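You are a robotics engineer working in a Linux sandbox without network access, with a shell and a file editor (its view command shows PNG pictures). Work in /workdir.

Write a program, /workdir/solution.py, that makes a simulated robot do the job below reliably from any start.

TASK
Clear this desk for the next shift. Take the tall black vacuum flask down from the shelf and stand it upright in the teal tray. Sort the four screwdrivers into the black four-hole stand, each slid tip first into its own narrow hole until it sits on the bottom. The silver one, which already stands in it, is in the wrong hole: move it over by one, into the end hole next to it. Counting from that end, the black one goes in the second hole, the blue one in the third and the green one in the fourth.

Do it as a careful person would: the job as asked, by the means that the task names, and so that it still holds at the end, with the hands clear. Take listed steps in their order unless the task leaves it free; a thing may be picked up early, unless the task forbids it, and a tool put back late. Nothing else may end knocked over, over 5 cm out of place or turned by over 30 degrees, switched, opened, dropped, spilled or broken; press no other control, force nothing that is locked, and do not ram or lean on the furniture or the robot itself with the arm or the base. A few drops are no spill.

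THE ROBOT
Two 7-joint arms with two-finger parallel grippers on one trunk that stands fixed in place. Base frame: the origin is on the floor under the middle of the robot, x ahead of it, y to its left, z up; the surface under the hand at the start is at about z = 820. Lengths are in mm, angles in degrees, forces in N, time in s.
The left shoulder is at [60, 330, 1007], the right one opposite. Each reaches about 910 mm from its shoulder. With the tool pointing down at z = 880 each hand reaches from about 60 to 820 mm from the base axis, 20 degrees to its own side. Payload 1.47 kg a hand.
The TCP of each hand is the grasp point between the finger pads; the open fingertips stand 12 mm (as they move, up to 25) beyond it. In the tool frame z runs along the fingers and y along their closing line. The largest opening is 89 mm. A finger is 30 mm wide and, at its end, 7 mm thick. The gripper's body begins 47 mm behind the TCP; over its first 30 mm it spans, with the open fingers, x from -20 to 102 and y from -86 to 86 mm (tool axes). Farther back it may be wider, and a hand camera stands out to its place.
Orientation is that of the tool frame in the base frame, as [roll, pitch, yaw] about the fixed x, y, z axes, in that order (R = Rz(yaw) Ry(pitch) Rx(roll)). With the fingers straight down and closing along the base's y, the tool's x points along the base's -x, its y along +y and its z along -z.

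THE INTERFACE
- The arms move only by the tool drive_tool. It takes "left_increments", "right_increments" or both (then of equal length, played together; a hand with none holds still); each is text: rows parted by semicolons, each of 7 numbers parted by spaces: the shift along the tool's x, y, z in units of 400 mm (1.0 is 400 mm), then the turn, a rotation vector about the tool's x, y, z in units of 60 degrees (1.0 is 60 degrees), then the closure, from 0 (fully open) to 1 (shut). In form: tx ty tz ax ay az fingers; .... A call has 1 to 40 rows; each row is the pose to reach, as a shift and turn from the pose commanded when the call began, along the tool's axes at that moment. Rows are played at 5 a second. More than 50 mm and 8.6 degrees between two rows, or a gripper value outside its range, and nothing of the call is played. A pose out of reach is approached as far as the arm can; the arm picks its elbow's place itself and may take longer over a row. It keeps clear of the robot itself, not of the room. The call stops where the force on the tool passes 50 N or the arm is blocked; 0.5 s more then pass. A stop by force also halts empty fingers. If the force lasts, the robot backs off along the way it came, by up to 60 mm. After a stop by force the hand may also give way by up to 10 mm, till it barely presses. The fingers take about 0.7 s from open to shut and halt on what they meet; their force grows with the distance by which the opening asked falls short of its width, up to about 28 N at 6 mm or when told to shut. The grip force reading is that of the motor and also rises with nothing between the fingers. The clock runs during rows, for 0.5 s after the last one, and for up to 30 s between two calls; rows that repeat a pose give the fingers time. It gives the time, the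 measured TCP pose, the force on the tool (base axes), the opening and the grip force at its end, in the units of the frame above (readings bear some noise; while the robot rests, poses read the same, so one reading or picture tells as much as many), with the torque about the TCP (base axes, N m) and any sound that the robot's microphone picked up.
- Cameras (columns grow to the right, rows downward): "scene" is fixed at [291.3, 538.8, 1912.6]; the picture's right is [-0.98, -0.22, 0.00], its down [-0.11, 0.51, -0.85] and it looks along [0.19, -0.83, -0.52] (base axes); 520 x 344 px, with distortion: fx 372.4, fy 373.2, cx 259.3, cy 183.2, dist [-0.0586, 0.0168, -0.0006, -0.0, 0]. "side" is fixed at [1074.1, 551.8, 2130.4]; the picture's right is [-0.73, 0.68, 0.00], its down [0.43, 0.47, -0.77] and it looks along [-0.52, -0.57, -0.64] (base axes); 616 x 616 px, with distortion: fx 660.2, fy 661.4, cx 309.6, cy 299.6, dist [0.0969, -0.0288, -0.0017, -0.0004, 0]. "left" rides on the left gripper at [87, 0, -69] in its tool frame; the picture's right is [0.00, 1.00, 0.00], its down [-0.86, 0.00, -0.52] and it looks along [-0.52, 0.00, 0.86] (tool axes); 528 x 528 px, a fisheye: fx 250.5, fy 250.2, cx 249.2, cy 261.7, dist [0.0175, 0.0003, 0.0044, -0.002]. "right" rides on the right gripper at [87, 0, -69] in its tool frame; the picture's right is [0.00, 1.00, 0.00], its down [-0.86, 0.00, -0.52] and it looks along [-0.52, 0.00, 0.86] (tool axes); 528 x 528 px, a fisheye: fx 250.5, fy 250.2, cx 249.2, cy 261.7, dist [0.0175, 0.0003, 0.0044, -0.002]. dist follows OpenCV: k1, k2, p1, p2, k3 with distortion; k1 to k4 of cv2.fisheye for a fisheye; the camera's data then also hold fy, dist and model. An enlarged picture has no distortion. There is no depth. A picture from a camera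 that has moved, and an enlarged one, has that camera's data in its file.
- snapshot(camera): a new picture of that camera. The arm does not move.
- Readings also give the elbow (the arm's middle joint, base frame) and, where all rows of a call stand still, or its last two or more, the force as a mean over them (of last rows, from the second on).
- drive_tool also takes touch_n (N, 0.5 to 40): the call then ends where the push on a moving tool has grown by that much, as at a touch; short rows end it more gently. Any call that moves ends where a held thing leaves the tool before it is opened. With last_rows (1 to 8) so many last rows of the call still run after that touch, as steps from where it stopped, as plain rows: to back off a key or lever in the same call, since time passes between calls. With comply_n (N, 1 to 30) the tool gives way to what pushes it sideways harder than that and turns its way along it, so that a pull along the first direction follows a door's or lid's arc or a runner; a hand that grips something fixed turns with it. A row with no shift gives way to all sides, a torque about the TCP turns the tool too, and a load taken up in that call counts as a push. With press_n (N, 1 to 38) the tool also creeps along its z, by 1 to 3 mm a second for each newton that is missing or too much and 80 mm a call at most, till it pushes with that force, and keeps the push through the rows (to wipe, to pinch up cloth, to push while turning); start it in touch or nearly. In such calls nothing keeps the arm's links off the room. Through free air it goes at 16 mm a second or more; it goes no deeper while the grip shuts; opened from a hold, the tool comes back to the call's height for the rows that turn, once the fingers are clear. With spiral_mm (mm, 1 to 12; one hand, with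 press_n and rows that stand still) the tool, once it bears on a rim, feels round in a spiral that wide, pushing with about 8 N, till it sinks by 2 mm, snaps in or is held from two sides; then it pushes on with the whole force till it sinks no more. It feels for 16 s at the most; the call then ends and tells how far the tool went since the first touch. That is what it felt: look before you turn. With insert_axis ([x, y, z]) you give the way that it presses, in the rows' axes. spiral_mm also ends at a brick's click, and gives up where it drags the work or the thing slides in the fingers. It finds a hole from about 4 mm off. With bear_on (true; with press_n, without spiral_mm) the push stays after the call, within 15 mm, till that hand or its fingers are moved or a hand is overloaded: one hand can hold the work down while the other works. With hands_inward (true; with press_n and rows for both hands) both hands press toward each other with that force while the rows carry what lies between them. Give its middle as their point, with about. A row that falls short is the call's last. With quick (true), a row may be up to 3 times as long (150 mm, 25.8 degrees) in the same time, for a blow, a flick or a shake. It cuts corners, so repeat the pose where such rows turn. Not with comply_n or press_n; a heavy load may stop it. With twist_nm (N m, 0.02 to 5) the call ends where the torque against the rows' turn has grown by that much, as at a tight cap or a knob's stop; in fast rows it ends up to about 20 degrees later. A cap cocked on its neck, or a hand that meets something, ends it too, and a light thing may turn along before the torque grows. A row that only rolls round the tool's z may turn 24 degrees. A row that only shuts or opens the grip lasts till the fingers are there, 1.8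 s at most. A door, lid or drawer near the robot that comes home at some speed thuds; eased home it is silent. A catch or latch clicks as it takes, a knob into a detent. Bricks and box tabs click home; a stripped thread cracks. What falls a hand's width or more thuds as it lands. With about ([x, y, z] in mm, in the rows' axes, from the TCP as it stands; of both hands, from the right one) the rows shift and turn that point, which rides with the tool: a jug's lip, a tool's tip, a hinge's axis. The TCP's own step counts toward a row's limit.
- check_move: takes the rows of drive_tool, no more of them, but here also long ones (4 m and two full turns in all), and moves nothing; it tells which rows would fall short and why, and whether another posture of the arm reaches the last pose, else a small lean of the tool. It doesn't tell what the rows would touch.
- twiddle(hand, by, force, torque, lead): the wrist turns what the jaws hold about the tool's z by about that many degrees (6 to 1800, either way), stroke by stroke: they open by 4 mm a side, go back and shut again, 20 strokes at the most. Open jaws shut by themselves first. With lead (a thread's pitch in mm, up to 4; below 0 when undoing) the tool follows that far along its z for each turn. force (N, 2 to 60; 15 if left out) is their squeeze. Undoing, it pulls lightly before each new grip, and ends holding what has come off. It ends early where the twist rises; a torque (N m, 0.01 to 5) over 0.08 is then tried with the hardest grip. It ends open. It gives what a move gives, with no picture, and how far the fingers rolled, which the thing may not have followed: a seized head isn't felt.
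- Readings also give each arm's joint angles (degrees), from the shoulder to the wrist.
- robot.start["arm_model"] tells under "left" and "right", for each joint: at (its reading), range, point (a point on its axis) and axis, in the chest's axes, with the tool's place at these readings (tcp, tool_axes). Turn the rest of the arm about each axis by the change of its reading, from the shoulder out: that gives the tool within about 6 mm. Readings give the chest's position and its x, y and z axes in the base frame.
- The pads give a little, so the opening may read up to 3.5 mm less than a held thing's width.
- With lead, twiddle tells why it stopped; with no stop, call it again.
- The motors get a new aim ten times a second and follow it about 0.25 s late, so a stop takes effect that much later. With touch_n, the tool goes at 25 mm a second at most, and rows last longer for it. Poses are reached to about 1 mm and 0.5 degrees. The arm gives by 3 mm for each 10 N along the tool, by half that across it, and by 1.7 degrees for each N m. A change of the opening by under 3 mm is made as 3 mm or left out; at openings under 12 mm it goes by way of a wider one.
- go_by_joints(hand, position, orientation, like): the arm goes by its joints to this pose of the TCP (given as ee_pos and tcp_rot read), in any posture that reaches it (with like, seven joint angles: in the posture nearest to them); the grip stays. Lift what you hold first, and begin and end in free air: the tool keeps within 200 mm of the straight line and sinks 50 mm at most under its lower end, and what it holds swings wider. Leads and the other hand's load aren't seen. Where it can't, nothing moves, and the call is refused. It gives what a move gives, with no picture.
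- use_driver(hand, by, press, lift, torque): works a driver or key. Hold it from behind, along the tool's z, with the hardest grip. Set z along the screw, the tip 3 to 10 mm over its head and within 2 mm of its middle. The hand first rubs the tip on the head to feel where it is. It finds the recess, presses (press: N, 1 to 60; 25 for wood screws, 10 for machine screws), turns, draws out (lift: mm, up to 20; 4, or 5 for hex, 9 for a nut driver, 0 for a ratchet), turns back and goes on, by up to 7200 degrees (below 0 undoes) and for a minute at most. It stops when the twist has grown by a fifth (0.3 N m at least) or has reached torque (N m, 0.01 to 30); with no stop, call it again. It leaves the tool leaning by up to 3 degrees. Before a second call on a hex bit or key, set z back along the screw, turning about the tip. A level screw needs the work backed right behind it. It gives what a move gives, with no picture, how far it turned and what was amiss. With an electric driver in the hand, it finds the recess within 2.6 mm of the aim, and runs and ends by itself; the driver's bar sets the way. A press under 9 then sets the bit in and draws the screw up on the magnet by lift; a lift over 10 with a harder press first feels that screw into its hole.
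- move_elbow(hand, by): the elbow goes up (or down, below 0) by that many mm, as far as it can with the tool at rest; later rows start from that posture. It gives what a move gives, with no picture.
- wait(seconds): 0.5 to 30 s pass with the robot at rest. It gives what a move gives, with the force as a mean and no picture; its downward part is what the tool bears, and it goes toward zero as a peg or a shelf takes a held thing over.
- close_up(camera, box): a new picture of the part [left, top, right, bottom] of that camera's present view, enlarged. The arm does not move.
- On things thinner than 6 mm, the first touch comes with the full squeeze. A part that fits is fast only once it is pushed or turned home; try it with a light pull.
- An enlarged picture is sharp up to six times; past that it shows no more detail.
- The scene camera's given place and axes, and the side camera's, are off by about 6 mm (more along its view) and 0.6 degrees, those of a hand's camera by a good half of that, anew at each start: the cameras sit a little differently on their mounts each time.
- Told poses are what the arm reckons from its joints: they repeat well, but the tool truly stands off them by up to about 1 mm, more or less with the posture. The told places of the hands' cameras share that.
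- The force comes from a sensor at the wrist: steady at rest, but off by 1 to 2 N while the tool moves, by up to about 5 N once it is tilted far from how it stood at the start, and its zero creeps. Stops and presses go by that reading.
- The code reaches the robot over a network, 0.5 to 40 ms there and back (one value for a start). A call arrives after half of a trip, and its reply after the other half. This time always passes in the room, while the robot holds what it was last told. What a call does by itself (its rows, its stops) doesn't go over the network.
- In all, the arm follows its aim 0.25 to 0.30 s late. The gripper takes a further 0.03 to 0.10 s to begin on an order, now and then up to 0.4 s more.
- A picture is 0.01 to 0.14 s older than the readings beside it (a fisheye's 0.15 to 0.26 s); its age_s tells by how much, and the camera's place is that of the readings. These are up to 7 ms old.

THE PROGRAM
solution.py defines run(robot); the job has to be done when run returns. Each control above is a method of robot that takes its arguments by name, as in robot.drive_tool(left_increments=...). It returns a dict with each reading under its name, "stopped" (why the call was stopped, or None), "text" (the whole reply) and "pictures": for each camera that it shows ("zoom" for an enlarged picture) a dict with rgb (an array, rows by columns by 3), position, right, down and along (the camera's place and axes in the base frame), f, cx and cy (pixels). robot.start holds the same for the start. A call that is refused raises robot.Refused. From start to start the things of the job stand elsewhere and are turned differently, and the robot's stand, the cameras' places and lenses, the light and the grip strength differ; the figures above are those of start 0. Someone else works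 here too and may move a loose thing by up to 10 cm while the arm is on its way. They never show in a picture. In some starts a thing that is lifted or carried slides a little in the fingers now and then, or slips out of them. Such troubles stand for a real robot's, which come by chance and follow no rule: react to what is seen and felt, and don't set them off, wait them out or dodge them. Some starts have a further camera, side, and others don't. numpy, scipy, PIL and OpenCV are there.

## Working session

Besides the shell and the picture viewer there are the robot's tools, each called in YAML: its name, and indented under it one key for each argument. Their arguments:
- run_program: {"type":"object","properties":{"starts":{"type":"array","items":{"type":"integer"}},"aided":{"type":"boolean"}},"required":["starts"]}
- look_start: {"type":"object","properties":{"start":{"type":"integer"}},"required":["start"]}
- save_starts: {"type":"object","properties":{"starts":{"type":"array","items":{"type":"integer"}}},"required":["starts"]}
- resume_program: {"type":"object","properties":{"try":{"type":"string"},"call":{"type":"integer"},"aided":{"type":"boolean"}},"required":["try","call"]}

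Start 0 reads:
time_s: 0.0
left_ee_pos: [327.0, 329.9, 1229.6]
left_tcp_rot: [-180.0, 0.0, 180.0]
left_contact_force: [0.0, 0.0, 0.0]
left_wrist_torque: [0.0, 0.0, 0.0]
left_grip_width: 88.8
left_grasp_force: 0.1
left_joint angles: [89.5, -52.4, -32.6, 96.7, -32.0, 126.3, -132.1]
left_elbow: [87.0, 535.0, 1221.1]
right_ee_pos: [186.0, -710.1, 1229.2]
right_tcp_rot: [-180.0, 0.0, -179.9]
right_contact_force: [0.0, 0.0, 0.0]
right_wrist_torque: [0.0, 0.0, 0.0]
right_grip_width: 88.8
right_grasp_force: 0.1
right_joint angles: [-51.6, -7.0, -17.6, 80.0, -2.2, 106.6, 110.2]
right_elbow: [56.1, -350.8, 1304.1]
chest position: [0.1, -0.2, 1007.2]
chest axes: [[1.0, 0.0, 0.0], [0.0, 1.0, 0.0], [0.0, 0.0, 1.0]]
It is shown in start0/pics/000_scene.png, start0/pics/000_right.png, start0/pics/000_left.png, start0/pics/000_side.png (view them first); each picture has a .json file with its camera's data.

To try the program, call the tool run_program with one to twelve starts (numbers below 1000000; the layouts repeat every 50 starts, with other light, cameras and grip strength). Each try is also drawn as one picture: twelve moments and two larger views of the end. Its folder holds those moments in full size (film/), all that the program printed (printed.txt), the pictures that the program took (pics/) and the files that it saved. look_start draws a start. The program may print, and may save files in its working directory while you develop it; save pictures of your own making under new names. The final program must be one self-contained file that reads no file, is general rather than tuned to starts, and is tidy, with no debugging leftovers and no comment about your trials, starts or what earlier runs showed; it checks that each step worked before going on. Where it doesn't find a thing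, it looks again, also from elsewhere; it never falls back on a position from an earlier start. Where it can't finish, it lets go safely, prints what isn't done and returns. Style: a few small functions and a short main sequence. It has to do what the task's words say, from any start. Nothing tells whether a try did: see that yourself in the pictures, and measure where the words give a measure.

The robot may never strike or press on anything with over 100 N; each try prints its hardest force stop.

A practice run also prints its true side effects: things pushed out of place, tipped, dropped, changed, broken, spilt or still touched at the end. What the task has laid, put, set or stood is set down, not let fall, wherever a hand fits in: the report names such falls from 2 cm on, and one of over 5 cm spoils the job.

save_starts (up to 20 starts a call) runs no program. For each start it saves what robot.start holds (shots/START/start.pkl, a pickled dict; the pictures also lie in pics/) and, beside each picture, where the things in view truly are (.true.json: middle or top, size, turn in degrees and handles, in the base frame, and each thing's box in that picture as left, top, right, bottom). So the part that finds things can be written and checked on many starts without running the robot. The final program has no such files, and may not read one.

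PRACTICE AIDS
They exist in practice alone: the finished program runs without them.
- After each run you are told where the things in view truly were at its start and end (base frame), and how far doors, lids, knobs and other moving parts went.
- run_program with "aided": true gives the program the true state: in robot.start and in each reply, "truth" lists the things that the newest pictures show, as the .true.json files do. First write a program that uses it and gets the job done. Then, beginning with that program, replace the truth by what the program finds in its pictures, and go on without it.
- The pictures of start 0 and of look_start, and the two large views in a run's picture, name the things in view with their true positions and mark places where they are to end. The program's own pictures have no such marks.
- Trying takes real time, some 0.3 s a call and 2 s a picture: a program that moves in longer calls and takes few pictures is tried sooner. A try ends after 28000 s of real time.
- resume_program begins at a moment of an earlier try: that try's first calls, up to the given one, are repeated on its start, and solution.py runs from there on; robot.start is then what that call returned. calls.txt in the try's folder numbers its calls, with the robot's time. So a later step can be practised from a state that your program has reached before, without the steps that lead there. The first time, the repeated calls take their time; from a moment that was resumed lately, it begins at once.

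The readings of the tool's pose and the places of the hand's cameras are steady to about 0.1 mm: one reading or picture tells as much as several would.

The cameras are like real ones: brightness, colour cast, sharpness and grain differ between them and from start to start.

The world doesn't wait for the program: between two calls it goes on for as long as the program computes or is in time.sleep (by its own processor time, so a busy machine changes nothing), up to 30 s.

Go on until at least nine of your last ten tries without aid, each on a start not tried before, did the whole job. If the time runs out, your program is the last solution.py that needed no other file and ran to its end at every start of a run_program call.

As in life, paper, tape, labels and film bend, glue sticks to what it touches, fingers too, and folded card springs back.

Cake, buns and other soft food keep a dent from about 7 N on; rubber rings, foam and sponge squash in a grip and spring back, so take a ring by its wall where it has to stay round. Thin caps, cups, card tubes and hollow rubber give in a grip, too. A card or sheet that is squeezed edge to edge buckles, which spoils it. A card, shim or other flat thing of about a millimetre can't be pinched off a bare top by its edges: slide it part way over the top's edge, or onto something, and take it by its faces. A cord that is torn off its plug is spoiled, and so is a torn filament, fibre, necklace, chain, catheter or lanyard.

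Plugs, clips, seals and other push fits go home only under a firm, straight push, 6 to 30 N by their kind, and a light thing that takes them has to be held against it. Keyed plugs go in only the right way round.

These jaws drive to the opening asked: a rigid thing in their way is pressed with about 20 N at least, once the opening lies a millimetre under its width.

```bash
cd /workdir; ls -laR . | head -50; cat start0/pics/*.json; nproc; free -g; python3 -V; pip list 2>/dev/null
```

```text
.:
total 16
drwxr-xr-x  4 agent agent 4096 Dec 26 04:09 .
drwxr-xr-x 22 root  root  4096 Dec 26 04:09 ..
drwxr-xr-x  2 agent agent 4096 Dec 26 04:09 pics
drwxr-xr-x  3 agent agent 4096 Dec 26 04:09 start0

./pics:
total 8
drwxr-xr-x 2 agent agent 4096 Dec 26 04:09 .
drwxr-xr-x 4 agent agent 4096 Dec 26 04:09 ..

./start0:
total 12
drwxr-xr-x 3 agent agent 4096 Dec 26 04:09 .
drwxr-xr-x 4 agent agent 4096 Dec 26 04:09 ..
drwxr-xr-x 2 agent agent 4096 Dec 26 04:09 pics

./start0/pics:
total 1652
drwxr-xr-x 2 agent agent   4096 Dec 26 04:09 .
drwxr-xr-x 3 agent agent   4096 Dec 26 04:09 ..
-rw-r--r-- 1 agent agent    268 Jan  1  1970 000_left.json
-rw-r--r-- 1 agent agent 381707 Jan  1  1970 000_left.png
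-rw-r--r-- 1 agent agent    268 Jan  1  1970 000_right.json
-rw-r--r-- 1 agent agent 380632 Jan  1  1970 000_right.png
-rw-r--r-- 1 agent agent    273 Jan  1  1970 000_scene.json
-rw-r--r-- 1 agent agent 296309 Jan  1  1970 000_scene.png
-rw-r--r-- 1 agent agent    274 Jan  1  1970 000_side.json
-rw-r--r-- 1 agent agent 600649 Jan  1  1970 000_side.png
{"position": [240.0, 330.4, 1298.9], "right": [-0.0004, 1.0, 0.0004], "down": [0.8561, 0.0002, 0.5167], "along": [0.5167, 0.0005, -0.8561], "f": 250.5, "cx": 249.2, "cy": 261.7, "fy": 250.2, "dist": [0.0175, 0.0003, 0.0044, -0.002], "model": "fisheye", "age_s": 0.215}{"position": [99.0, -710.0, 1299.1], "right": [-0.0022, 1.0, -0.0003], "down": [0.8564, 0.002, 0.5162], "along": [0.5162, 0.0009, -0.8564], "f": 250.5, "cx": 249.2, "cy": 261.7, "fy": 250.2, "dist": [0.0175, 0.0003, 0.0044, -0.002], "model": "fisheye", "age_s": 0.193}{"position": [291.3, 538.8, 1912.6], "right": [-0.9758, -0.2189, 0.0], "down": [-0.1142, 0.5092, -0.853], "along": [0.1867, -0.8324, -0.5218], "f": 372.4, "cx": 259.3, "cy": 183.2, "fy": 373.2, "dist": [-0.0586, 0.0168, -0.0006, -0.0, 0], "model": "radial", "age_s": 0.043}{"position": [1074.1, 551.8, 2130.4], "right": [-0.7341, 0.679, 0.0], "down": [0.432, 0.467, -0.7715], "along": [-0.5239, -0.5664, -0.6362], "f": 660.2, "cx": 309.6, "cy": 299.6, "fy": 661.4, "dist": [0.0969, -0.0288, -0.0017, -0.0004, 0], "model": "radial", "age_s": 0.044}2
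               total        used        free      shared  buff/cache   available
Mem:               3           0           3           0           0           3
Swap:              0           0           0
Python 3.13.15
```

View /workdir/start0/pics/000_scene.png

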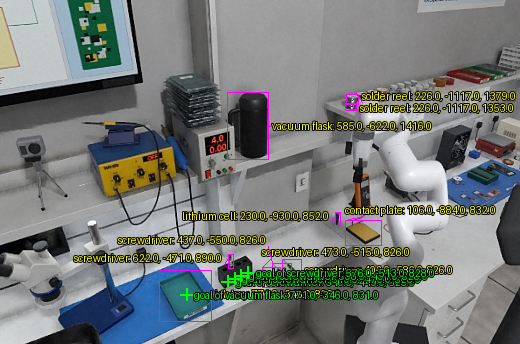

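View /workdir/start0/pics/000_side.png

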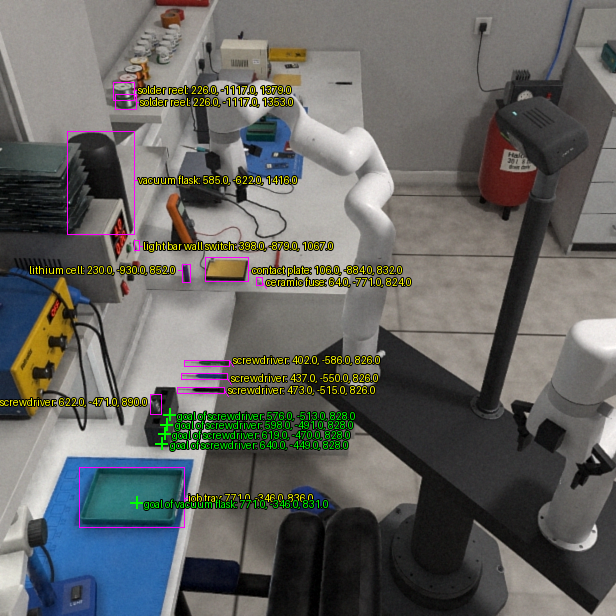

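View /workdir/start0/pics/000_left.png

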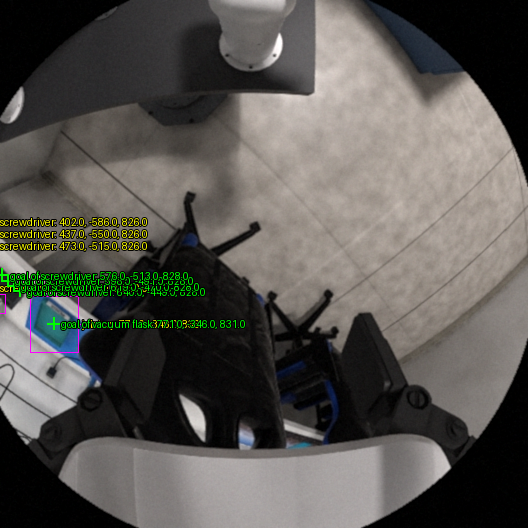

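View /workdir/start0/pics/000_right.png

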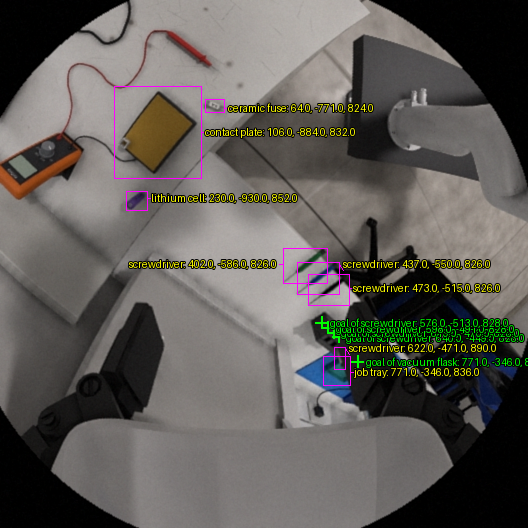

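save_starts:
  starts: [0,1,2,3,4,5,6,7,8,9,10,11,12,13,14,15,16,17,18,19]

```text
shots/0: start.pkl, pics/000_scene.true.json, pics/000_right.true.json, pics/000_left.true.json, pics/000_side.true.json
shots/1: start.pkl, pics/000_scene.true.json, pics/000_right.true.json, pics/000_left.true.json, pics/000_side.true.json
shots/2: start.pkl, pics/000_scene.true.json, pics/000_right.true.json, pics/000_left.true.json, pics/000_side.true.json
shots/3: start.pkl, pics/000_scene.true.json, pics/000_right.true.json, pics/000_left.true.json, pics/000_side.true.json
shots/4: start.pkl, pics/000_scene.true.json, pics/000_right.true.json, pics/000_left.true.json, pics/000_side.true.json
shots/5: start.pkl, pics/000_scene.true.json, pics/000_right.true.json, pics/000_left.true.json, pics/000_side.true.json
shots/6: start.pkl, pics/000_scene.true.json, pics/000_right.true.json, pics/000_left.true.json, pics/000_side.true.json
shots/7: start.pkl, pics/000_scene.true.json, pics/000_right.true.json, pics/000_left.true.json, pics/000_side.true.json
shots/8: start.pkl, pics/000_scene.true.json, pics/000_right.true.json, pics/000_left.true.json, pics/000_side.true.json
shots/9: start.pkl, pics/000_scene.true.json, pics/000_right.true.json, pics/000_left.true.json, pics/000_side.true.json
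shots/10: start.pkl, pics/000_scene.true.json, pics/000_right.true.json, pics/000_left.true.json, pics/000_side.true.json
shots/11: start.pkl, pics/000_scene.true.json, pics/000_right.true.json, pics/000_left.true.json, pics/000_side.true.json
shots/12: start.pkl, pics/000_scene.true.json, pics/000_right.true.json, pics/000_left.true.json, pics/000_side.true.json
shots/13: start.pkl, pics/000_scene.true.json, pics/000_right.true.json, pics/000_left.true.json, pics/000_side.true.json
shots/14: start.pkl, pics/000_scene.true.json, pics/000_right.true.json, pics/000_left.true.json, pics/000_side.true.json
shots/15: start.pkl, pics/000_scene.true.json, pics/000_right.true.json, pics/000_left.true.json, pics/000_side.true.json
shots/16: start.pkl, pics/000_scene.true.json, pics/000_right.true.json, pics/000_left.true.json, pics/000_side.true.json
shots/17: start.pkl, pics/000_scene.true.json, pics/000_right.true.json, pics/000_left.true.json, pics/000_side.true.json
shots/18: start.pkl, pics/000_scene.true.json, pics/000_right.true.json, pics/000_left.true.json, pics/000_side.true.json
shots/19: start.pkl, pics/000_scene.true.json, pics/000_right.true.json, pics/000_left.true.json, pics/000_side.true.json
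```

```bash
cd /workdir; ls -R shots | head -40; python3 -c "import numpy, scipy, cv2, PIL; print(numpy.__version__, scipy.__version__, cv2.__version__, PIL.__version__)"; python3 -c "import matplotlib" ; which gcc cc
```

```text
shots:
0
1
10
11
12
13
14
15
16
17
18
19
2
3
4
5
6
7
8
9

shots/0:
pics
start.pkl

shots/0/pics:
000_left.json
000_left.png
000_left.true.json
000_right.json
000_right.png
000_right.true.json
000_scene.json
000_scene.png
000_scene.true.json
000_side.json
000_side.png
000_side.true.json

2.3.5 1.16.1 4.12.0 12.3.0Traceback (most recent call last):
  File "<string>", line 1, in <module>
    import matplotlib
ModuleNotFoundError: No module named 'matplotlib'
which: no gcc in (/usr/local/sbin:/usr/local/bin:/usr/sbin:/usr/bin:/sbin:/bin)
which: no cc in (/usr/local/sbin:/usr/local/bin:/usr/sbin:/usr/bin:/sbin:/bin)
```

```bash
cd /workdir; cat shots/0/pics/000_scene.true.json; echo; python3 -c "
import pickle
s=pickle.load(open('shots/0/start.pkl','rb'))
for k,v in s.items():
    if k=='pictures':
        for c,p in v.items(): print(c,{a:(b if a!='rgb' else b.shape) for a,b in p.items()})
    else: print(k,repr(v))
"
```

```text
{"time_s": 0.0, "things": [{"name": "vacuum flask", "centre": [585.0, -622.0, 1416.0], "size": [146.0, 100.0, 212.0], "yaw": 31.0, "tilt": 0, "foot_top_z": [1310.0, 1522.0], "box": [227, 92, 268, 159]}, {"name": "job tray", "centre": [771.0, -346.0, 836.0], "size": [130.0, 200.0, 25.0], "yaw": -135.0, "tilt": 0, "foot_top_z": [824.0, 849.0], "box": [159, 270, 211, 321]}, {"name": "screwdriver", "centre": [622.0, -471.0, 890.0], "size": [13.0, 12.0, 124.0], "yaw": -135.0, "tilt": 3, "foot_top_z": [828.0, 952.0], "box": [228, 254, 233, 268]}, {"name": "desk stand hole one", "top": [640.0, -449.0, 828.0], "size": [17.0, 17.0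], "yaw": -135.0}, {"name": "screwdriver", "centre": [473.0, -515.0, 826.0], "size": [13.0, 12.0, 124.0], "yaw": -135.0, "tilt": 90, "foot_top_z": [820.0, 832.0], "box": [262, 267, 280, 287]}, {"name": "desk stand hole two", "top": [619.0, -470.0, 828.0], "size": [17.0, 17.0], "yaw": -135.0}, {"name": "screwdriver", "centre": [437.0, -550.0, 826.0], "size": [13.0, 12.0, 124.0], "yaw": -135.0, "tilt": 90, "foot_top_z": [820.0, 832.0], "box": [272, 263, 291, 282]}, {"name": "desk stand hole three", "top": [598.0, -491.0, 828.0], "size": [17.0, 17.0], "yaw": -135.0}, {"name": "screwdriver", "centre": [402.0, -586.0, 826.0], "size": [13.0, 12.0, 124.0], "yaw": -135.0, "tilt": 90, "foot_top_z": [817.0, 835.0], "box": [282, 259, 301, 278]}, {"name": "desk stand hole four", "top": [576.0, -513.0, 828.0], "size": [17.0, 17.0], "yaw": -135.0}, {"name": "light bar wall switch", "centre": [398.0, -879.0, 1067.0], "handles": [[396.0, -877.0, 1067.0]], "moves": "turns", "axis": [0.71, 0.71, 0.0], "pivot": [400.0, -881.0, 1066.0], "now": 12.0, "shut_open": [-12.0, 12.0]}, {"name": "solder reel", "centre": [226.0, -1117.0, 1353.0], "size": [54.0, 53.0, 26.0], "yaw": -135.0, "tilt": 0, "foot_top_z": [1340.0, 1366.0], "box": [345, 103, 356, 110]}, {"name": "ceramic fuse", "centre": [64.0, -771.0, 824.0], "size": [30.0, 9.0, 9.0], "yaw": -115.0, "tilt": 0, "foot_top_z": [820.0, 829.0]}, {"name": "solder reel", "centre": [226.0, -1117.0, 1379.0], "size": [54.0, 53.0, 26.0], "yaw": -95.0, "tilt": 0, "foot_top_z": [1366.0, 1392.0], "box": [346, 94, 358, 104]}, {"name": "lithium cell", "centre": [230.0, -930.0, 852.0], "size": [18.0, 18.0, 65.0], "yaw": -135.0, "tilt": 0, "foot_top_z": [820.0, 885.0], "box": [335, 212, 340, 225]}, {"name": "contact plate", "centre": [106.0, -884.0, 832.0], "size":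 [100.0, 130.0, 24.0], "yaw": -135.0, "tilt": 0, "foot_top_z": [820.0, 844.0], "box": [345, 220, 381, 245]}]}
stopped None
text 'time_s: 0.0\nleft_ee_pos: [327.0, 329.9, 1229.6]\nleft_tcp_rot: [-180.0, 0.0, 180.0]\nleft_contact_force: [0.0, 0.0, 0.0]\nleft_wrist_torque: [0.0, 0.0, 0.0]\nleft_grip_width: 88.8\nleft_grasp_force: 0.1\nleft_joint angles: [89.5, -52.4, -32.6, 96.7, -32.0, 126.3, -132.1]\nleft_elbow: [87.0, 535.0, 1221.1]\nright_ee_pos: [186.0, -710.1, 1229.2]\nright_tcp_rot: [-180.0, 0.0, -179.9]\nright_contact_force: [0.0, 0.0, 0.0]\nright_wrist_torque: [0.0, 0.0, 0.0]\nright_grip_width: 88.8\nright_grasp_force: 0.1\nright_joint angles: [-51.6, -7.0, -17.6, 80.0, -2.2, 106.6, 110.2]\nright_elbow: [56.1, -350.8, 1304.1]\nchest position: [0.1, -0.2, 1007.2]\nchest axes: [[1.0, 0.0, 0.0], [0.0, 1.0, 0.0], [0.0, 0.0, 1.0]]'
time_s 0.0
left_ee_pos [327.0, 329.9, 1229.6]
left_tcp_rot [-180.0, 0.0, 180.0]
left_contact_force [0.0, 0.0, 0.0]
left_wrist_torque [0.0, 0.0, 0.0]
left_grip_width 88.8
left_grasp_force 0.1
left_joint angles [89.5, -52.4, -32.6, 96.7, -32.0, 126.3, -132.1]
left_elbow [87.0, 535.0, 1221.1]
right_ee_pos [186.0, -710.1, 1229.2]
right_tcp_rot [-180.0, 0.0, -179.9]
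right_contact_force [0.0, 0.0, 0.0]
right_wrist_torque [0.0, 0.0, 0.0]
right_grip_width 88.8
right_grasp_force 0.1
right_joint angles [-51.6, -7.0, -17.6, 80.0, -2.2, 106.6, 110.2]
right_elbow [56.1, -350.8, 1304.1]
chest position [0.1, -0.2, 1007.2]
chest axes [[1.0, 0.0, 0.0], [0.0, 1.0, 0.0], [0.0, 0.0, 1.0]]
scene {'position': array([ 291.3,  538.8, 1912.6]), 'right': array([-0.9758, -0.2189,  0.    ]), 'down': array([-0.1142,  0.5092, -0.853 ]), 'along': array([ 0.1867, -0.8324, -0.5218]), 'f': 372.4, 'cx': 259.3, 'cy': 183.2, 'fy': 373.2, 'dist': array([-0.0586,  0.0168, -0.0006, -0.    ,  0.    ]), 'model': 'radial', 'age_s': 0.043, 'rgb': (344, 520, 3)}
right {'position': array([  99. , -710. , 1299.1]), 'right': array([-2.2e-03,  1.0e+00, -3.0e-04]), 'down': array([0.8564, 0.002 , 0.5162]), 'along': array([ 0.5162,  0.0009, -0.8564]), 'f': 250.5, 'cx': 249.2, 'cy': 261.7, 'fy': 250.2, 'dist': array([ 0.0175,  0.0003,  0.0044, -0.002 ]), 'model': 'fisheye', 'age_s': 0.193, 'rgb': (528, 528, 3)}
left {'position': array([ 240. ,  330.4, 1298.9]), 'right': array([-4.e-04,  1.e+00,  4.e-04]), 'down': array([8.561e-01, 2.000e-04, 5.167e-01]), 'along': array([ 5.167e-01,  5.000e-04, -8.561e-01]), 'f': 250.5, 'cx': 249.2, 'cy': 261.7, 'fy': 250.2, 'dist': array([ 0.0175,  0.0003,  0.0044, -0.002 ]), 'model': 'fisheye', 'age_s': 0.215, 'rgb': (528, 528, 3)}
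side {'position': array([1074.1,  551.8, 2130.4]), 'right': array([-0.7341,  0.679 ,  0.    ]), 'down': array([ 0.432 ,  0.467 , -0.7715]), 'along': array([-0.5239, -0.5664, -0.6362]), 'f': 660.2, 'cx': 309.6, 'cy': 299.6, 'fy': 661.4, 'dist': array([ 0.0969, -0.0288, -0.0017, -0.0004,  0.    ]), 'model': 'radial', 'age_s': 0.044, 'rgb': (616, 616, 3)}
arm_model {'left': {'at': [89.55, -52.36, -32.6, 96.72, -31.97, 126.25, -132.05], 'range': [[-175.0, 175.0], [-116.0, 118.0], [-175.0, 175.0], [-3.0, 181.0], [-175.0, 175.0], [-95.0, 178.0], [-175.0, 175.0]], 'point': [[60.0, 330.0, 0.0], [60.0, 330.0, 0.0], [58.2, 562.0, 178.9], [86.7, 535.2, 214.0], [276.0, 386.2, 469.4], [276.0, 386.2, 469.4], [326.9, 329.8, 372.4]], 'axis': [[0.0, 0.0, -1.0], [1.0, 0.0079, 0.0], [0.0062, -0.7919, -0.6107], [0.8399, 0.3356, -0.4266], [-0.5398, 0.5994, -0.591], [0.7429, 0.6694, 0.0006], [-0.0001, -0.0007, 1.0]], 'slides': [False, False, False, False, False, False, False], 'tcp': [326.9, 329.9, 222.6], 'tool_axes': [[-1.0, 0.0005, -0.0001], [0.0005, 1.0, 0.0007], [0.0001, 0.0007, -1.0]]}, 'right': {'at': [-51.6, -6.99, -17.58, 80.03, -2.22, 106.62, 110.24], 'range': [[-175.0, 175.0], [-116.0, 118.0], [-175.0, 175.0], [-3.0, 181.0], [-175.0, 175.0], [-95.0, 178.0], [-175.0, 175.0]], 'point': [[60.0, -330.0, 0.0], [60.0, -330.0, 0.0], [37.9, -302.1, 290.8], [56.3, -350.8, 296.9], [159.7, -638.9, 469.1], [159.7, -638.9, 469.1], [186.1, -710.2, 372.1]], 'axis': [[0.0, 0.0, 1.0], [0.7836, 0.6212, 0.0], [-0.0756, 0.0954, 0.9926], [0.9333, 0.3572, 0.0368], [0.3327, -0.8986, 0.2861], [0.9378, 0.3471, -0.0004], [-0.0004, -0.0001, -1.0]], 'slides': [False, False, False, False, False, False, False], 'tcp': [186.0, -710.2, 222.3], 'tool_axes': [[-1.0, -0.0012, 0.0004], [-0.0012, 1.0, -0.0001], [-0.0004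, -0.0001, -1.0]]}}
```

save_starts:
  starts: [20,21,22,23,24,25,26,27,28,29]

```text
shots/20: start.pkl, pics/000_scene.true.json, pics/000_right.true.json, pics/000_left.true.json, pics/000_side.true.json
shots/21: start.pkl, pics/000_scene.true.json, pics/000_right.true.json, pics/000_left.true.json, pics/000_side.true.json
shots/22: start.pkl, pics/000_scene.true.json, pics/000_right.true.json, pics/000_left.true.json, pics/000_side.true.json
shots/23: start.pkl, pics/000_scene.true.json, pics/000_right.true.json, pics/000_left.true.json, pics/000_side.true.json
shots/24: start.pkl, pics/000_scene.true.json, pics/000_right.true.json, pics/000_left.true.json, pics/000_side.true.json
shots/25: start.pkl, pics/000_scene.true.json, pics/000_right.true.json, pics/000_left.true.json, pics/000_side.true.json
shots/26: start.pkl, pics/000_scene.true.json, pics/000_right.true.json, pics/000_left.true.json, pics/000_side.true.json
shots/27: start.pkl, pics/000_scene.true.json, pics/000_right.true.json, pics/000_left.true.json, pics/000_side.true.json
shots/28: start.pkl, pics/000_scene.true.json, pics/000_right.true.json, pics/000_left.true.json, pics/000_side.true.json
shots/29: start.pkl, pics/000_scene.true.json, pics/000_right.true.json, pics/000_left.true.json, pics/000_side.true.json
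```

```bash
cd /workdir; cat > /tmp/tab.py <<'E'
import pickle,json,glob
for s in range(30):
    st=pickle.load(open(f'shots/{s}/start.pkl','rb'))
    T={}
    th=[]
    for f in glob.glob(f'shots/{s}/pics/*.true.json'):
        for t in json.load(open(f))['things']:
            k=(t['name'],tuple(t.get('centre',t.get('top',[]))))
            T[k]=t
    print('==',s,list(st['pictures']),'R',st['right_ee_pos'],st['right_tcp_rot'],'L',st['left_ee_pos'], 'scene',st['pictures']['scene']['position'], st['chest position'])
    for k,t in T.items():
        if t['name'] in('vacuum flask','job tray','screwdriver') or 'hole' in t['name']:
            print('   ',t['name'],k[1],t['size'],t['yaw'],t.get('tilt'),t.get('foot_top_z'))
E
python3 /tmp/tab.py | head -150
```

```text
== 0 ['scene', 'right', 'left', 'side'] R [186.0, -710.1, 1229.2] [-180.0, 0.0, -179.9] L [327.0, 329.9, 1229.6] scene [ 291.3  538.8 1912.6] [0.1, -0.2, 1007.2]
    vacuum flask (585.0, -622.0, 1416.0) [146.0, 100.0, 212.0] 31.0 0 [1310.0, 1522.0]
    job tray (771.0, -346.0, 836.0) [130.0, 200.0, 25.0] -135.0 0 [824.0, 849.0]
    screwdriver (622.0, -471.0, 890.0) [13.0, 12.0, 124.0] -135.0 3 [828.0, 952.0]
    desk stand hole one (640.0, -449.0, 828.0) [17.0, 17.0] -135.0 None None
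    screwdriver (473.0, -515.0, 826.0) [13.0, 12.0, 124.0] -135.0 90 [820.0, 832.0]
    desk stand hole two (619.0, -470.0, 828.0) [17.0, 17.0] -135.0 None None
    screwdriver (437.0, -550.0, 826.0) [13.0, 12.0, 124.0] -135.0 90 [820.0, 832.0]
    desk stand hole three (598.0, -491.0, 828.0) [17.0, 17.0] -135.0 None None
    screwdriver (402.0, -586.0, 826.0) [13.0, 12.0, 124.0] -135.0 90 [817.0, 835.0]
    desk stand hole four (576.0, -513.0, 828.0) [17.0, 17.0] -135.0 None None
== 1 ['scene', 'right', 'left', 'side'] R [186.1, -709.7, 1229.8] [-180.0, 0.0, 180.0] L [327.4, 330.2, 1229.4] scene [ 565.2  435.  2006.2] [-0.1, 0.1, 1007.0]
    vacuum flask (569.0, -653.0, 1416.0) [146.0, 100.0, 212.0] -104.0 0 [1310.0, 1522.0]
    job tray (771.0, -346.0, 836.0) [130.0, 200.0, 25.0] -135.0 0 [824.0, 849.0]
    screwdriver (622.0, -471.0, 890.0) [13.0, 12.0, 124.0] -135.0 3 [828.0, 952.0]
    desk stand hole one (640.0, -449.0, 828.0) [17.0, 17.0] -135.0 None None
    screwdriver (473.0, -515.0, 826.0) [13.0, 12.0, 124.0] -135.0 90 [820.0, 832.0]
    desk stand hole two (619.0, -470.0, 828.0) [17.0, 17.0] -135.0 None None
    screwdriver (437.0, -550.0, 826.0) [13.0, 12.0, 124.0] -135.0 90 [820.0, 832.0]
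    desk stand hole three (598.0, -491.0, 828.0) [17.0, 17.0] -135.0 None None
    screwdriver (402.0, -586.0, 826.0) [13.0, 12.0, 124.0] -135.0 90 [817.0, 835.0]
    desk stand hole four (576.0, -513.0, 828.0) [17.0, 17.0] -135.0 None None
== 2 ['scene', 'right', 'left', 'side'] R [186.3, -710.0, 1229.5] [-180.0, 0.0, -180.0] L [327.3, 329.0, 1229.2] scene [ 438.2  322.5 2113.8] [0.1, 0.1, 1007.0]
    vacuum flask (507.0, -704.0, 1416.0) [146.0, 100.0, 212.0] 53.0 0 [1310.0, 1522.0]
    job tray (771.0, -346.0, 836.0) [130.0, 200.0, 25.0] -135.0 0 [824.0, 849.0]
    screwdriver (622.0, -471.0, 890.0) [13.0, 12.0, 124.0] -135.0 3 [828.0, 952.0]
    desk stand hole one (640.0, -449.0, 828.0) [17.0, 17.0] -135.0 None None
    screwdriver (473.0, -515.0, 826.0) [13.0, 12.0, 124.0] -135.0 90 [820.0, 832.0]
    desk stand hole two (619.0, -470.0, 828.0) [17.0, 17.0] -135.0 None None
    screwdriver (437.0, -550.0, 826.0) [13.0, 12.0, 124.0] -135.0 90 [820.0, 832.0]
    desk stand hole three (598.0, -491.0, 828.0) [17.0, 17.0] -135.0 None None
    screwdriver (402.0, -586.0, 826.0) [13.0, 12.0, 124.0] -135.0 90 [817.0, 835.0]
    desk stand hole four (576.0, -513.0, 828.0) [17.0, 17.0] -135.0 None None
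== 3 ['scene', 'right', 'left', 'side'] R [151.7, -608.7, 1229.6] [-180.0, 0.0, -180.0] L [327.1, 330.2, 1229.8] scene [ 577.5  533.9 1860.3] [0.2, 0.3, 1006.9]
    vacuum flask (456.0, -560.0, 1416.0) [146.0, 100.0, 212.0] 44.0 0 [1310.0, 1522.0]
    job tray (629.0, -276.0, 836.0) [130.0, 200.0, 25.0] -135.0 0 [824.0, 849.0]
    screwdriver (480.0, -400.0, 890.0) [13.0, 12.0, 124.0] -135.0 3 [828.0, 952.0]
    desk stand hole one (499.0, -378.0, 828.0) [17.0, 17.0] -135.0 None None
    screwdriver (331.0, -444.0, 826.0) [13.0, 12.0, 124.0] -135.0 90 [820.0, 832.0]
    desk stand hole two (477.0, -400.0, 828.0) [17.0, 17.0] -135.0 None None
    screwdriver (296.0, -480.0, 826.0) [13.0, 12.0, 124.0] -135.0 90 [820.0, 832.0]
    desk stand hole three (456.0, -421.0, 828.0) [17.0, 17.0] -135.0 None None
    screwdriver (260.0, -515.0, 826.0) [13.0, 12.0, 124.0] -135.0 90 [817.0, 835.0]
    desk stand hole four (435.0, -442.0, 828.0) [17.0, 17.0] -135.0 None None
== 4 ['scene', 'right', 'left', 'side'] R [186.4, -709.9, 1229.4] [180.0, 0.0, -179.9] L [327.3, 329.9, 1229.9] scene [ 534.   366.  2072.2] [0.1, -0.0, 1007.1]
    vacuum flask (531.0, -692.0, 1416.0) [146.0, 100.0, 212.0] 25.0 0 [1310.0, 1522.0]
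    job tray (771.0, -346.0, 836.0) [130.0, 200.0, 25.0] -135.0 0 [824.0, 849.0]
    screwdriver (622.0, -471.0, 890.0) [13.0, 12.0, 124.0] -135.0 3 [828.0, 952.0]
    desk stand hole one (640.0, -449.0, 828.0) [17.0, 17.0] -135.0 None None
    screwdriver (473.0, -515.0, 826.0) [13.0, 12.0, 124.0] -135.0 90 [820.0, 832.0]
    desk stand hole two (619.0, -470.0, 828.0) [17.0, 17.0] -135.0 None None
    screwdriver (437.0, -550.0, 826.0) [13.0, 12.0, 124.0] -135.0 90 [820.0, 832.0]
    desk stand hole three (598.0, -491.0, 828.0) [17.0, 17.0] -135.0 None None
    screwdriver (402.0, -586.0, 826.0) [13.0, 12.0, 124.0] -135.0 90 [817.0, 835.0]
    desk stand hole four (576.0, -513.0, 828.0) [17.0, 17.0] -135.0 None None
== 5 ['scene', 'right', 'left', 'side'] R [185.9, -710.1, 1229.4] [-179.9, 0.0, 180.0] L [327.1, 330.2, 1229.8] scene [ 405.5  626.4 1770.2] [-0.0, -0.2, 1007.0]
    vacuum flask (453.0, -618.0, 1416.0) [146.0, 100.0, 212.0] -135.0 0 [1310.0, 1522.0]
    job tray (629.0, -346.0, 836.0) [130.0, 200.0, 25.0] -135.0 0 [824.0, 849.0]
    screwdriver (480.0, -471.0, 890.0) [13.0, 12.0, 124.0] -135.0 3 [828.0, 952.0]
    desk stand hole one (499.0, -449.0, 828.0) [17.0, 17.0] -135.0 None None
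    screwdriver (331.0, -515.0, 826.0) [13.0, 12.0, 124.0] -135.0 90 [820.0, 832.0]
    desk stand hole two (477.0, -470.0, 828.0) [17.0, 17.0] -135.0 None None
    screwdriver (296.0, -550.0, 826.0) [13.0, 12.0, 124.0] -135.0 90 [820.0, 832.0]
    desk stand hole three (456.0, -491.0, 828.0) [17.0, 17.0] -135.0 None None
    screwdriver (260.0, -586.0, 826.0) [13.0, 12.0, 124.0] -135.0 90 [817.0, 835.0]
    desk stand hole four (435.0, -513.0, 828.0) [17.0, 17.0] -135.0 None None
== 6 ['scene', 'right', 'left', 'side'] R [186.5, -710.2, 1229.2] [-180.0, 0.0, -180.0] L [326.8, 330.1, 1229.6] scene [ 727.7  522.5 1842.7] [-0.1, -0.1, 1007.0]
    vacuum flask (565.0, -665.0, 1416.0) [146.0, 100.0, 212.0] -92.0 0 [1310.0, 1522.0]
    job tray (771.0, -346.0, 836.0) [130.0, 200.0, 25.0] -135.0 0 [824.0, 849.0]
    screwdriver (622.0, -471.0, 890.0) [13.0, 12.0, 124.0] -135.0 3 [828.0, 952.0]
    desk stand hole one (640.0, -449.0, 828.0) [17.0, 17.0] -135.0 None None
    screwdriver (473.0, -515.0, 826.0) [13.0, 12.0, 124.0] -135.0 90 [820.0, 832.0]
    desk stand hole two (619.0, -470.0, 828.0) [17.0, 17.0] -135.0 None None
    screwdriver (437.0, -550.0, 826.0) [13.0, 12.0, 124.0] -135.0 90 [820.0, 832.0]
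    desk stand hole three (598.0, -491.0, 828.0) [17.0, 17.0] -135.0 None None
    screwdriver (402.0, -586.0, 826.0) [13.0, 12.0, 124.0] -135.0 90 [817.0, 835.0]
    desk stand hole four (576.0, -513.0, 828.0) [17.0, 17.0] -135.0 None None
== 7 ['scene', 'right', 'left', 'side'] R [186.0, -710.6, 1229.5] [-179.9, 0.0, 179.8] L [327.2, 330.1, 1229.6] scene [ 557.3  387.8 2048. ] [-0.2, -0.1, 1007.1]
    vacuum flask (516.0, -719.0, 1416.0) [146.0, 100.0, 212.0] -126.0 0 [1310.0, 1522.0]
    job tray (771.0, -346.0, 836.0) [130.0, 200.0, 25.0] -135.0 0 [824.0, 849.0]
    screwdriver (622.0, -471.0, 890.0) [13.0, 12.0, 124.0] -135.0 3 [828.0, 952.0]
    desk stand hole one (640.0, -449.0, 828.0) [17.0, 17.0] -135.0 None None
    screwdriver (473.0, -515.0, 826.0) [13.0, 12.0, 124.0] -135.0 90 [820.0, 832.0]
    desk stand hole two (619.0, -470.0, 828.0) [17.0, 17.0] -135.0 None None
    screwdriver (437.0, -550.0, 826.0) [13.0, 12.0, 124.0] -135.0 90 [820.0, 832.0]
    desk stand hole three (598.0, -491.0, 828.0) [17.0, 17.0] -135.0 None None
    screwdriver (402.0, -586.0, 826.0) [13.0, 12.0, 124.0] -135.0 90 [817.0, 835.0]
    desk stand hole four (576.0, -513.0, 828.0) [17.0, 17.0] -135.0 None None
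== 8 ['scene', 'right', 'left', 'side'] R [186.2, -710.2, 1229.7] [-180.0, 0.0, 180.0] L [326.9, 330.1, 1229.6] scene [ 606.8  537.5 1835.7] [-0.0, -0.0, 1007.1]
    vacuum flask (463.0, -611.0, 1416.0) [146.0, 100.0, 212.0] -135.0 0 [1310.0, 1522.0]
    job tray (665.0, -311.0, 836.0) [130.0, 200.0, 25.0] -135.0 0 [824.0, 849.0]
    screwdriver (516.0, -435.0, 890.0) [13.0, 12.0, 124.0] -135.0 3 [828.0, 952.0]
    desk stand hole one (534.0, -414.0, 828.0) [17.0, 17.0] -135.0 None None
    screwdriver (366.0, -480.0, 826.0) [13.0, 12.0, 124.0] -135.0 90 [820.0, 832.0]
    desk stand hole two (513.0, -435.0, 828.0) [17.0, 17.0] -135.0 None None
    screwdriver (331.0, -515.0, 826.0) [13.0, 12.0, 124.0] -135.0 90 [820.0, 832.0]
    desk stand hole three (491.0, -456.0, 828.0) [17.0, 17.0] -135.0 None None
    screwdriver (296.0, -550.0, 826.0) [13.0, 12.0, 124.0] -135.0 90 [817.0, 835.0]
    desk stand hole four (470.0, -477.0, 828.0) [17.0, 17.0] -135.0 None None
== 9 ['scene', 'right', 'left', 'side'] R [186.4, -709.9, 1229.2] [180.0, 0.0, -180.0] L [326.8, 330.4, 1229.7] scene [ 553.3  566.1 1850.6] [-0.0, -0.1, 1006.9]
    vacuum flask (534.0, -685.0, 1416.0) [146.0, 100.0, 212.0] -126.0 0 [1310.0, 1522.0]
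    job tray (771.0, -346.0, 836.0) [130.0, 200.0, 25.0] -135.0 0 [824.0, 849.0]
    screwdriver (622.0, -471.0, 890.0) [13.0, 12.0, 124.0] -135.0 3 [828.0, 952.0]
    desk stand hole one (640.0, -449.0, 828.0) [17.0, 17.0] -135.0 None None
    screwdriver (473.0, -515.0, 826.0) [13.0, 12.0, 124.0] -135.0 90 [820.0, 832.0]
    desk stand hole two (619.0, -470.0, 828.0) [17.0, 17.0] -135.0 None None
    screwdriver (437.0, -550.0, 826.0) [13.0, 12.0, 124.0] -135.0 90 [820.0, 832.0]
    desk stand hole three (598.0, -491.0, 828.0) [17.0, 17.0] -135.0 None None
    screwdriver (402.0, -586.0, 826.0) [13.0, 12.0, 124.0] -135.0 90 [817.0, 835.0]
    desk stand hole four (576.0, -513.0, 828.0) [17.0, 17.0] -135.0 None None
== 10 ['scene', 'right', 'left', 'side'] R [185.9, -710.1, 1229.3] [180.0, 0.0, 180.0] L [326.9, 330.4, 1229.7] scene [ 345.4  344.7 2083.2] [-0.2, 0.1, 1006.8]
    vacuum flask (471.0, -598.0, 1416.0) [146.0, 100.0, 212.0] -124.0 0 [1310.0, 1522.0]
    job tray (665.0, -311.0, 836.0) [130.0, 200.0, 25.0] -135.0 0 [824.0, 849.0]
    screwdriver (516.0, -435.0, 890.0) [13.0, 12.0, 124.0] -135.0 3 [828.0, 952.0]
    desk stand hole one (534.0, -414.0, 828.0) [17.0, 17.0] -135.0 None None
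    screwdriver (366.0, -480.0, 826.0) [13.0, 12.0, 124.0] -135.0 90 [820.0, 832.0]
    desk stand hole two (513.0, -435.0, 828.0) [17.0, 17.0] -135.0 None None
    screwdriver (331.0, -515.0, 826.0) [13.0, 12.0, 124.0] -135.0 90 [820.0, 832.0]
    desk stand hole three (491.0, -456.0, 828.0) [17.0, 17.0] -135.0 None None
    screwdriver (296.0, -550.0, 826.0) [13.0, 12.0, 124.0] -135.0 90 [817.0, 835.0]
    desk stand hole four (470.0, -477.0, 828.0) [17.0, 17.0] -135.0 None None
== 11 ['scene', 'right', 'left', 'side'] R [326.9, -329.7, 1229.6] [-180.0, 0.1, -180.0] L [327.1, 330.3, 1229.5] scene [ -107.5 -1152.6  2300.3] [-0.0, 0.0, 1006.9]
    vacuum flask (798.0, -182.0, 1416.0) [146.0, 100.0, 212.0] -80.0 0 [1310.0, 1522.0]
    job tray (740.0, 350.0, 836.0) [130.0, 200.0, 25.0] -90.0 0 [824.0, 849.0]
    screwdriver (722.0, 157.0, 890.0) [13.0, 12.0, 124.0] -90.0 3 [828.0, 952.0]
    desk stand hole one (720.0, 185.0, 828.0) [17.0, 17.0] -90.0 None None
    screwdriver (648.0, 20.0, 826.0) [13.0, 12.0, 124.0] -90.0 90 [820.0, 832.0]
    desk stand hole two (720.0, 155.0, 828.0) [17.0, 17.0] -90.0 None None
    screwdriver (648.0, -30.0, 826.0) [13.0, 12.0, 124.0] -90.0 90 [820.0, 832.0]
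    desk stand hole three (720.0, 125.0, 828.0) [17.0, 17.0] -90.0 None None
    screwdriver (648.0, -80.0, 826.0) [13.0, 12.0, 124.0] -90.0 90 [817.0, 835.0]
    desk stand hole four (720.0, 95.0, 828.0) [17.0, 17.0] -90.0 None None
== 12 ['scene', 'right', 'left', 'side'] R [186.2, -709.8, 1229.1] [180.0, -0.1, -179.9] L [327.2, 330.3, 1229.6] scene [ 549.1  366.4 2036.9] [0.2, -0.1, 1007.0]
    vacuum flask (413.0, -656.0, 1416.0) [146.0, 100.0, 212.0] -119.0 0 [1310.0, 1522.0]
    job tray (665.0, -311.0, 836.0) [130.0, 200.0, 25.0] -135.0 0 [824.0, 849.0]
    screwdriver (516.0, -435.0, 890.0) [13.0, 12.0, 124.0] -135.0 3 [828.0, 952.0]
    desk stand hole one (534.0, -414.0, 828.0) [17.0, 17.0] -135.0 None None
    screwdriver (366.0, -480.0, 826.0) [13.0, 12.0, 124.0] -135.0 90 [820.0, 832.0]
    desk stand hole two (513.0, -435.0, 828.0) [17.0, 17.0] -135.0 None None
    screwdriver (331.0, -515.0, 826.0) [13.0, 12.0, 124.0] -135.0 90 [820.0, 832.0]
    desk stand hole three (491.0, -456.0, 828.0) [17.0, 17.0] -135.0 None None
    screwdriver (296.0, -550.0, 826.0) [13.0, 12.0, 124.0] -135.0 90 [817.0, 835.0]
    desk stand hole four (470.0, -477.0, 828.0) [17.0, 17.0] -135.0 None None
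== 13 ['scene', 'right', 'left', 'side'] R [327.2, -330.1, 1228.9] [-180.0, -0.1, 179.9] L [326.4, 330.4, 1229.2] scene [ 230.4  798.2 1765.5] [-0.0, -0.1, 1007.1]
    vacuum flask (811.0, -156.0, 1416.0) [146.0, 100.0, 212.0] 108.0 0 [1310.0, 1522.0]
    job tray (740.0, 350.0, 836.0) [130.0, 200.0, 25.0] -90.0 0 [824.0, 849.0]
    screwdriver (722.0, 157.0, 890.0) [13.0, 12.0, 124.0] -90.0 3 [828.0, 952.0]
    desk stand hole one (720.0, 185.0, 828.0) [17.0, 17.0] -90.0 None None
    screwdriver (648.0, 20.0, 826.0) [13.0, 12.0, 124.0] -90.0 90 [820.0, 832.0]
    desk stand hole two (720.0, 155.0, 828.0) [17.0, 17.0] -90.0 None NoneTraceback (most recent call last):
  File "/tmp/tab.py", line 13, in <module>
    print('   ',t['name'],k[1],t['size'],t['yaw'],t.get('tilt'),t.get('foot_top_z'))
    ~~~~~^^^^^^^^^^^^^^^^^^^^^^^^^^^^^^^^^^^^^^^^^^^^^^^^^^^^^^^^^^^^^^^^^^^^^^^^^^^
BrokenPipeError: [Errno 32] Broken pipe
```

```bash
cd /workdir; mkdir -p v; cat > /tmp/mont.py <<'E'
import cv2,numpy as np,sys
def mont(files,out,cols,scale=1):
    ims=[cv2.imread(f) for f in files]
    ims=[i for i in ims if i is not None]
    h=max(i.shape[0] for i in ims);w=max(i.shape[1] for i in ims)
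    rows=(len(ims)+cols-1)//cols
    M=np.zeros((rows*h,cols*w,3),np.uint8)
    for k,i in enumerate(ims):
        M[k//cols*h:k//cols*h+i.shape[0],k%cols*w:k%cols*w+i.shape[1]]=i
    if scale!=1: M=cv2.resize(M,None,fx=scale,fy=scale,interpolation=cv2.INTER_AREA if scale<1 else cv2.INTER_CUBIC)
    cv2.imwrite(out,M)
if __name__=='__main__':
    mont(sys.argv[4:],sys.argv[1],int(sys.argv[2]),float(sys.argv[3]))
E
cp /tmp/mont.py /workdir/mont.py
python3 mont.py v/a.png 3 1 shots/{0..11}/pics/000_scene.png; python3 mont.py v/b.png 3 1 shots/{0..8}/pics/000_right.png
```

```text
(no output)
```

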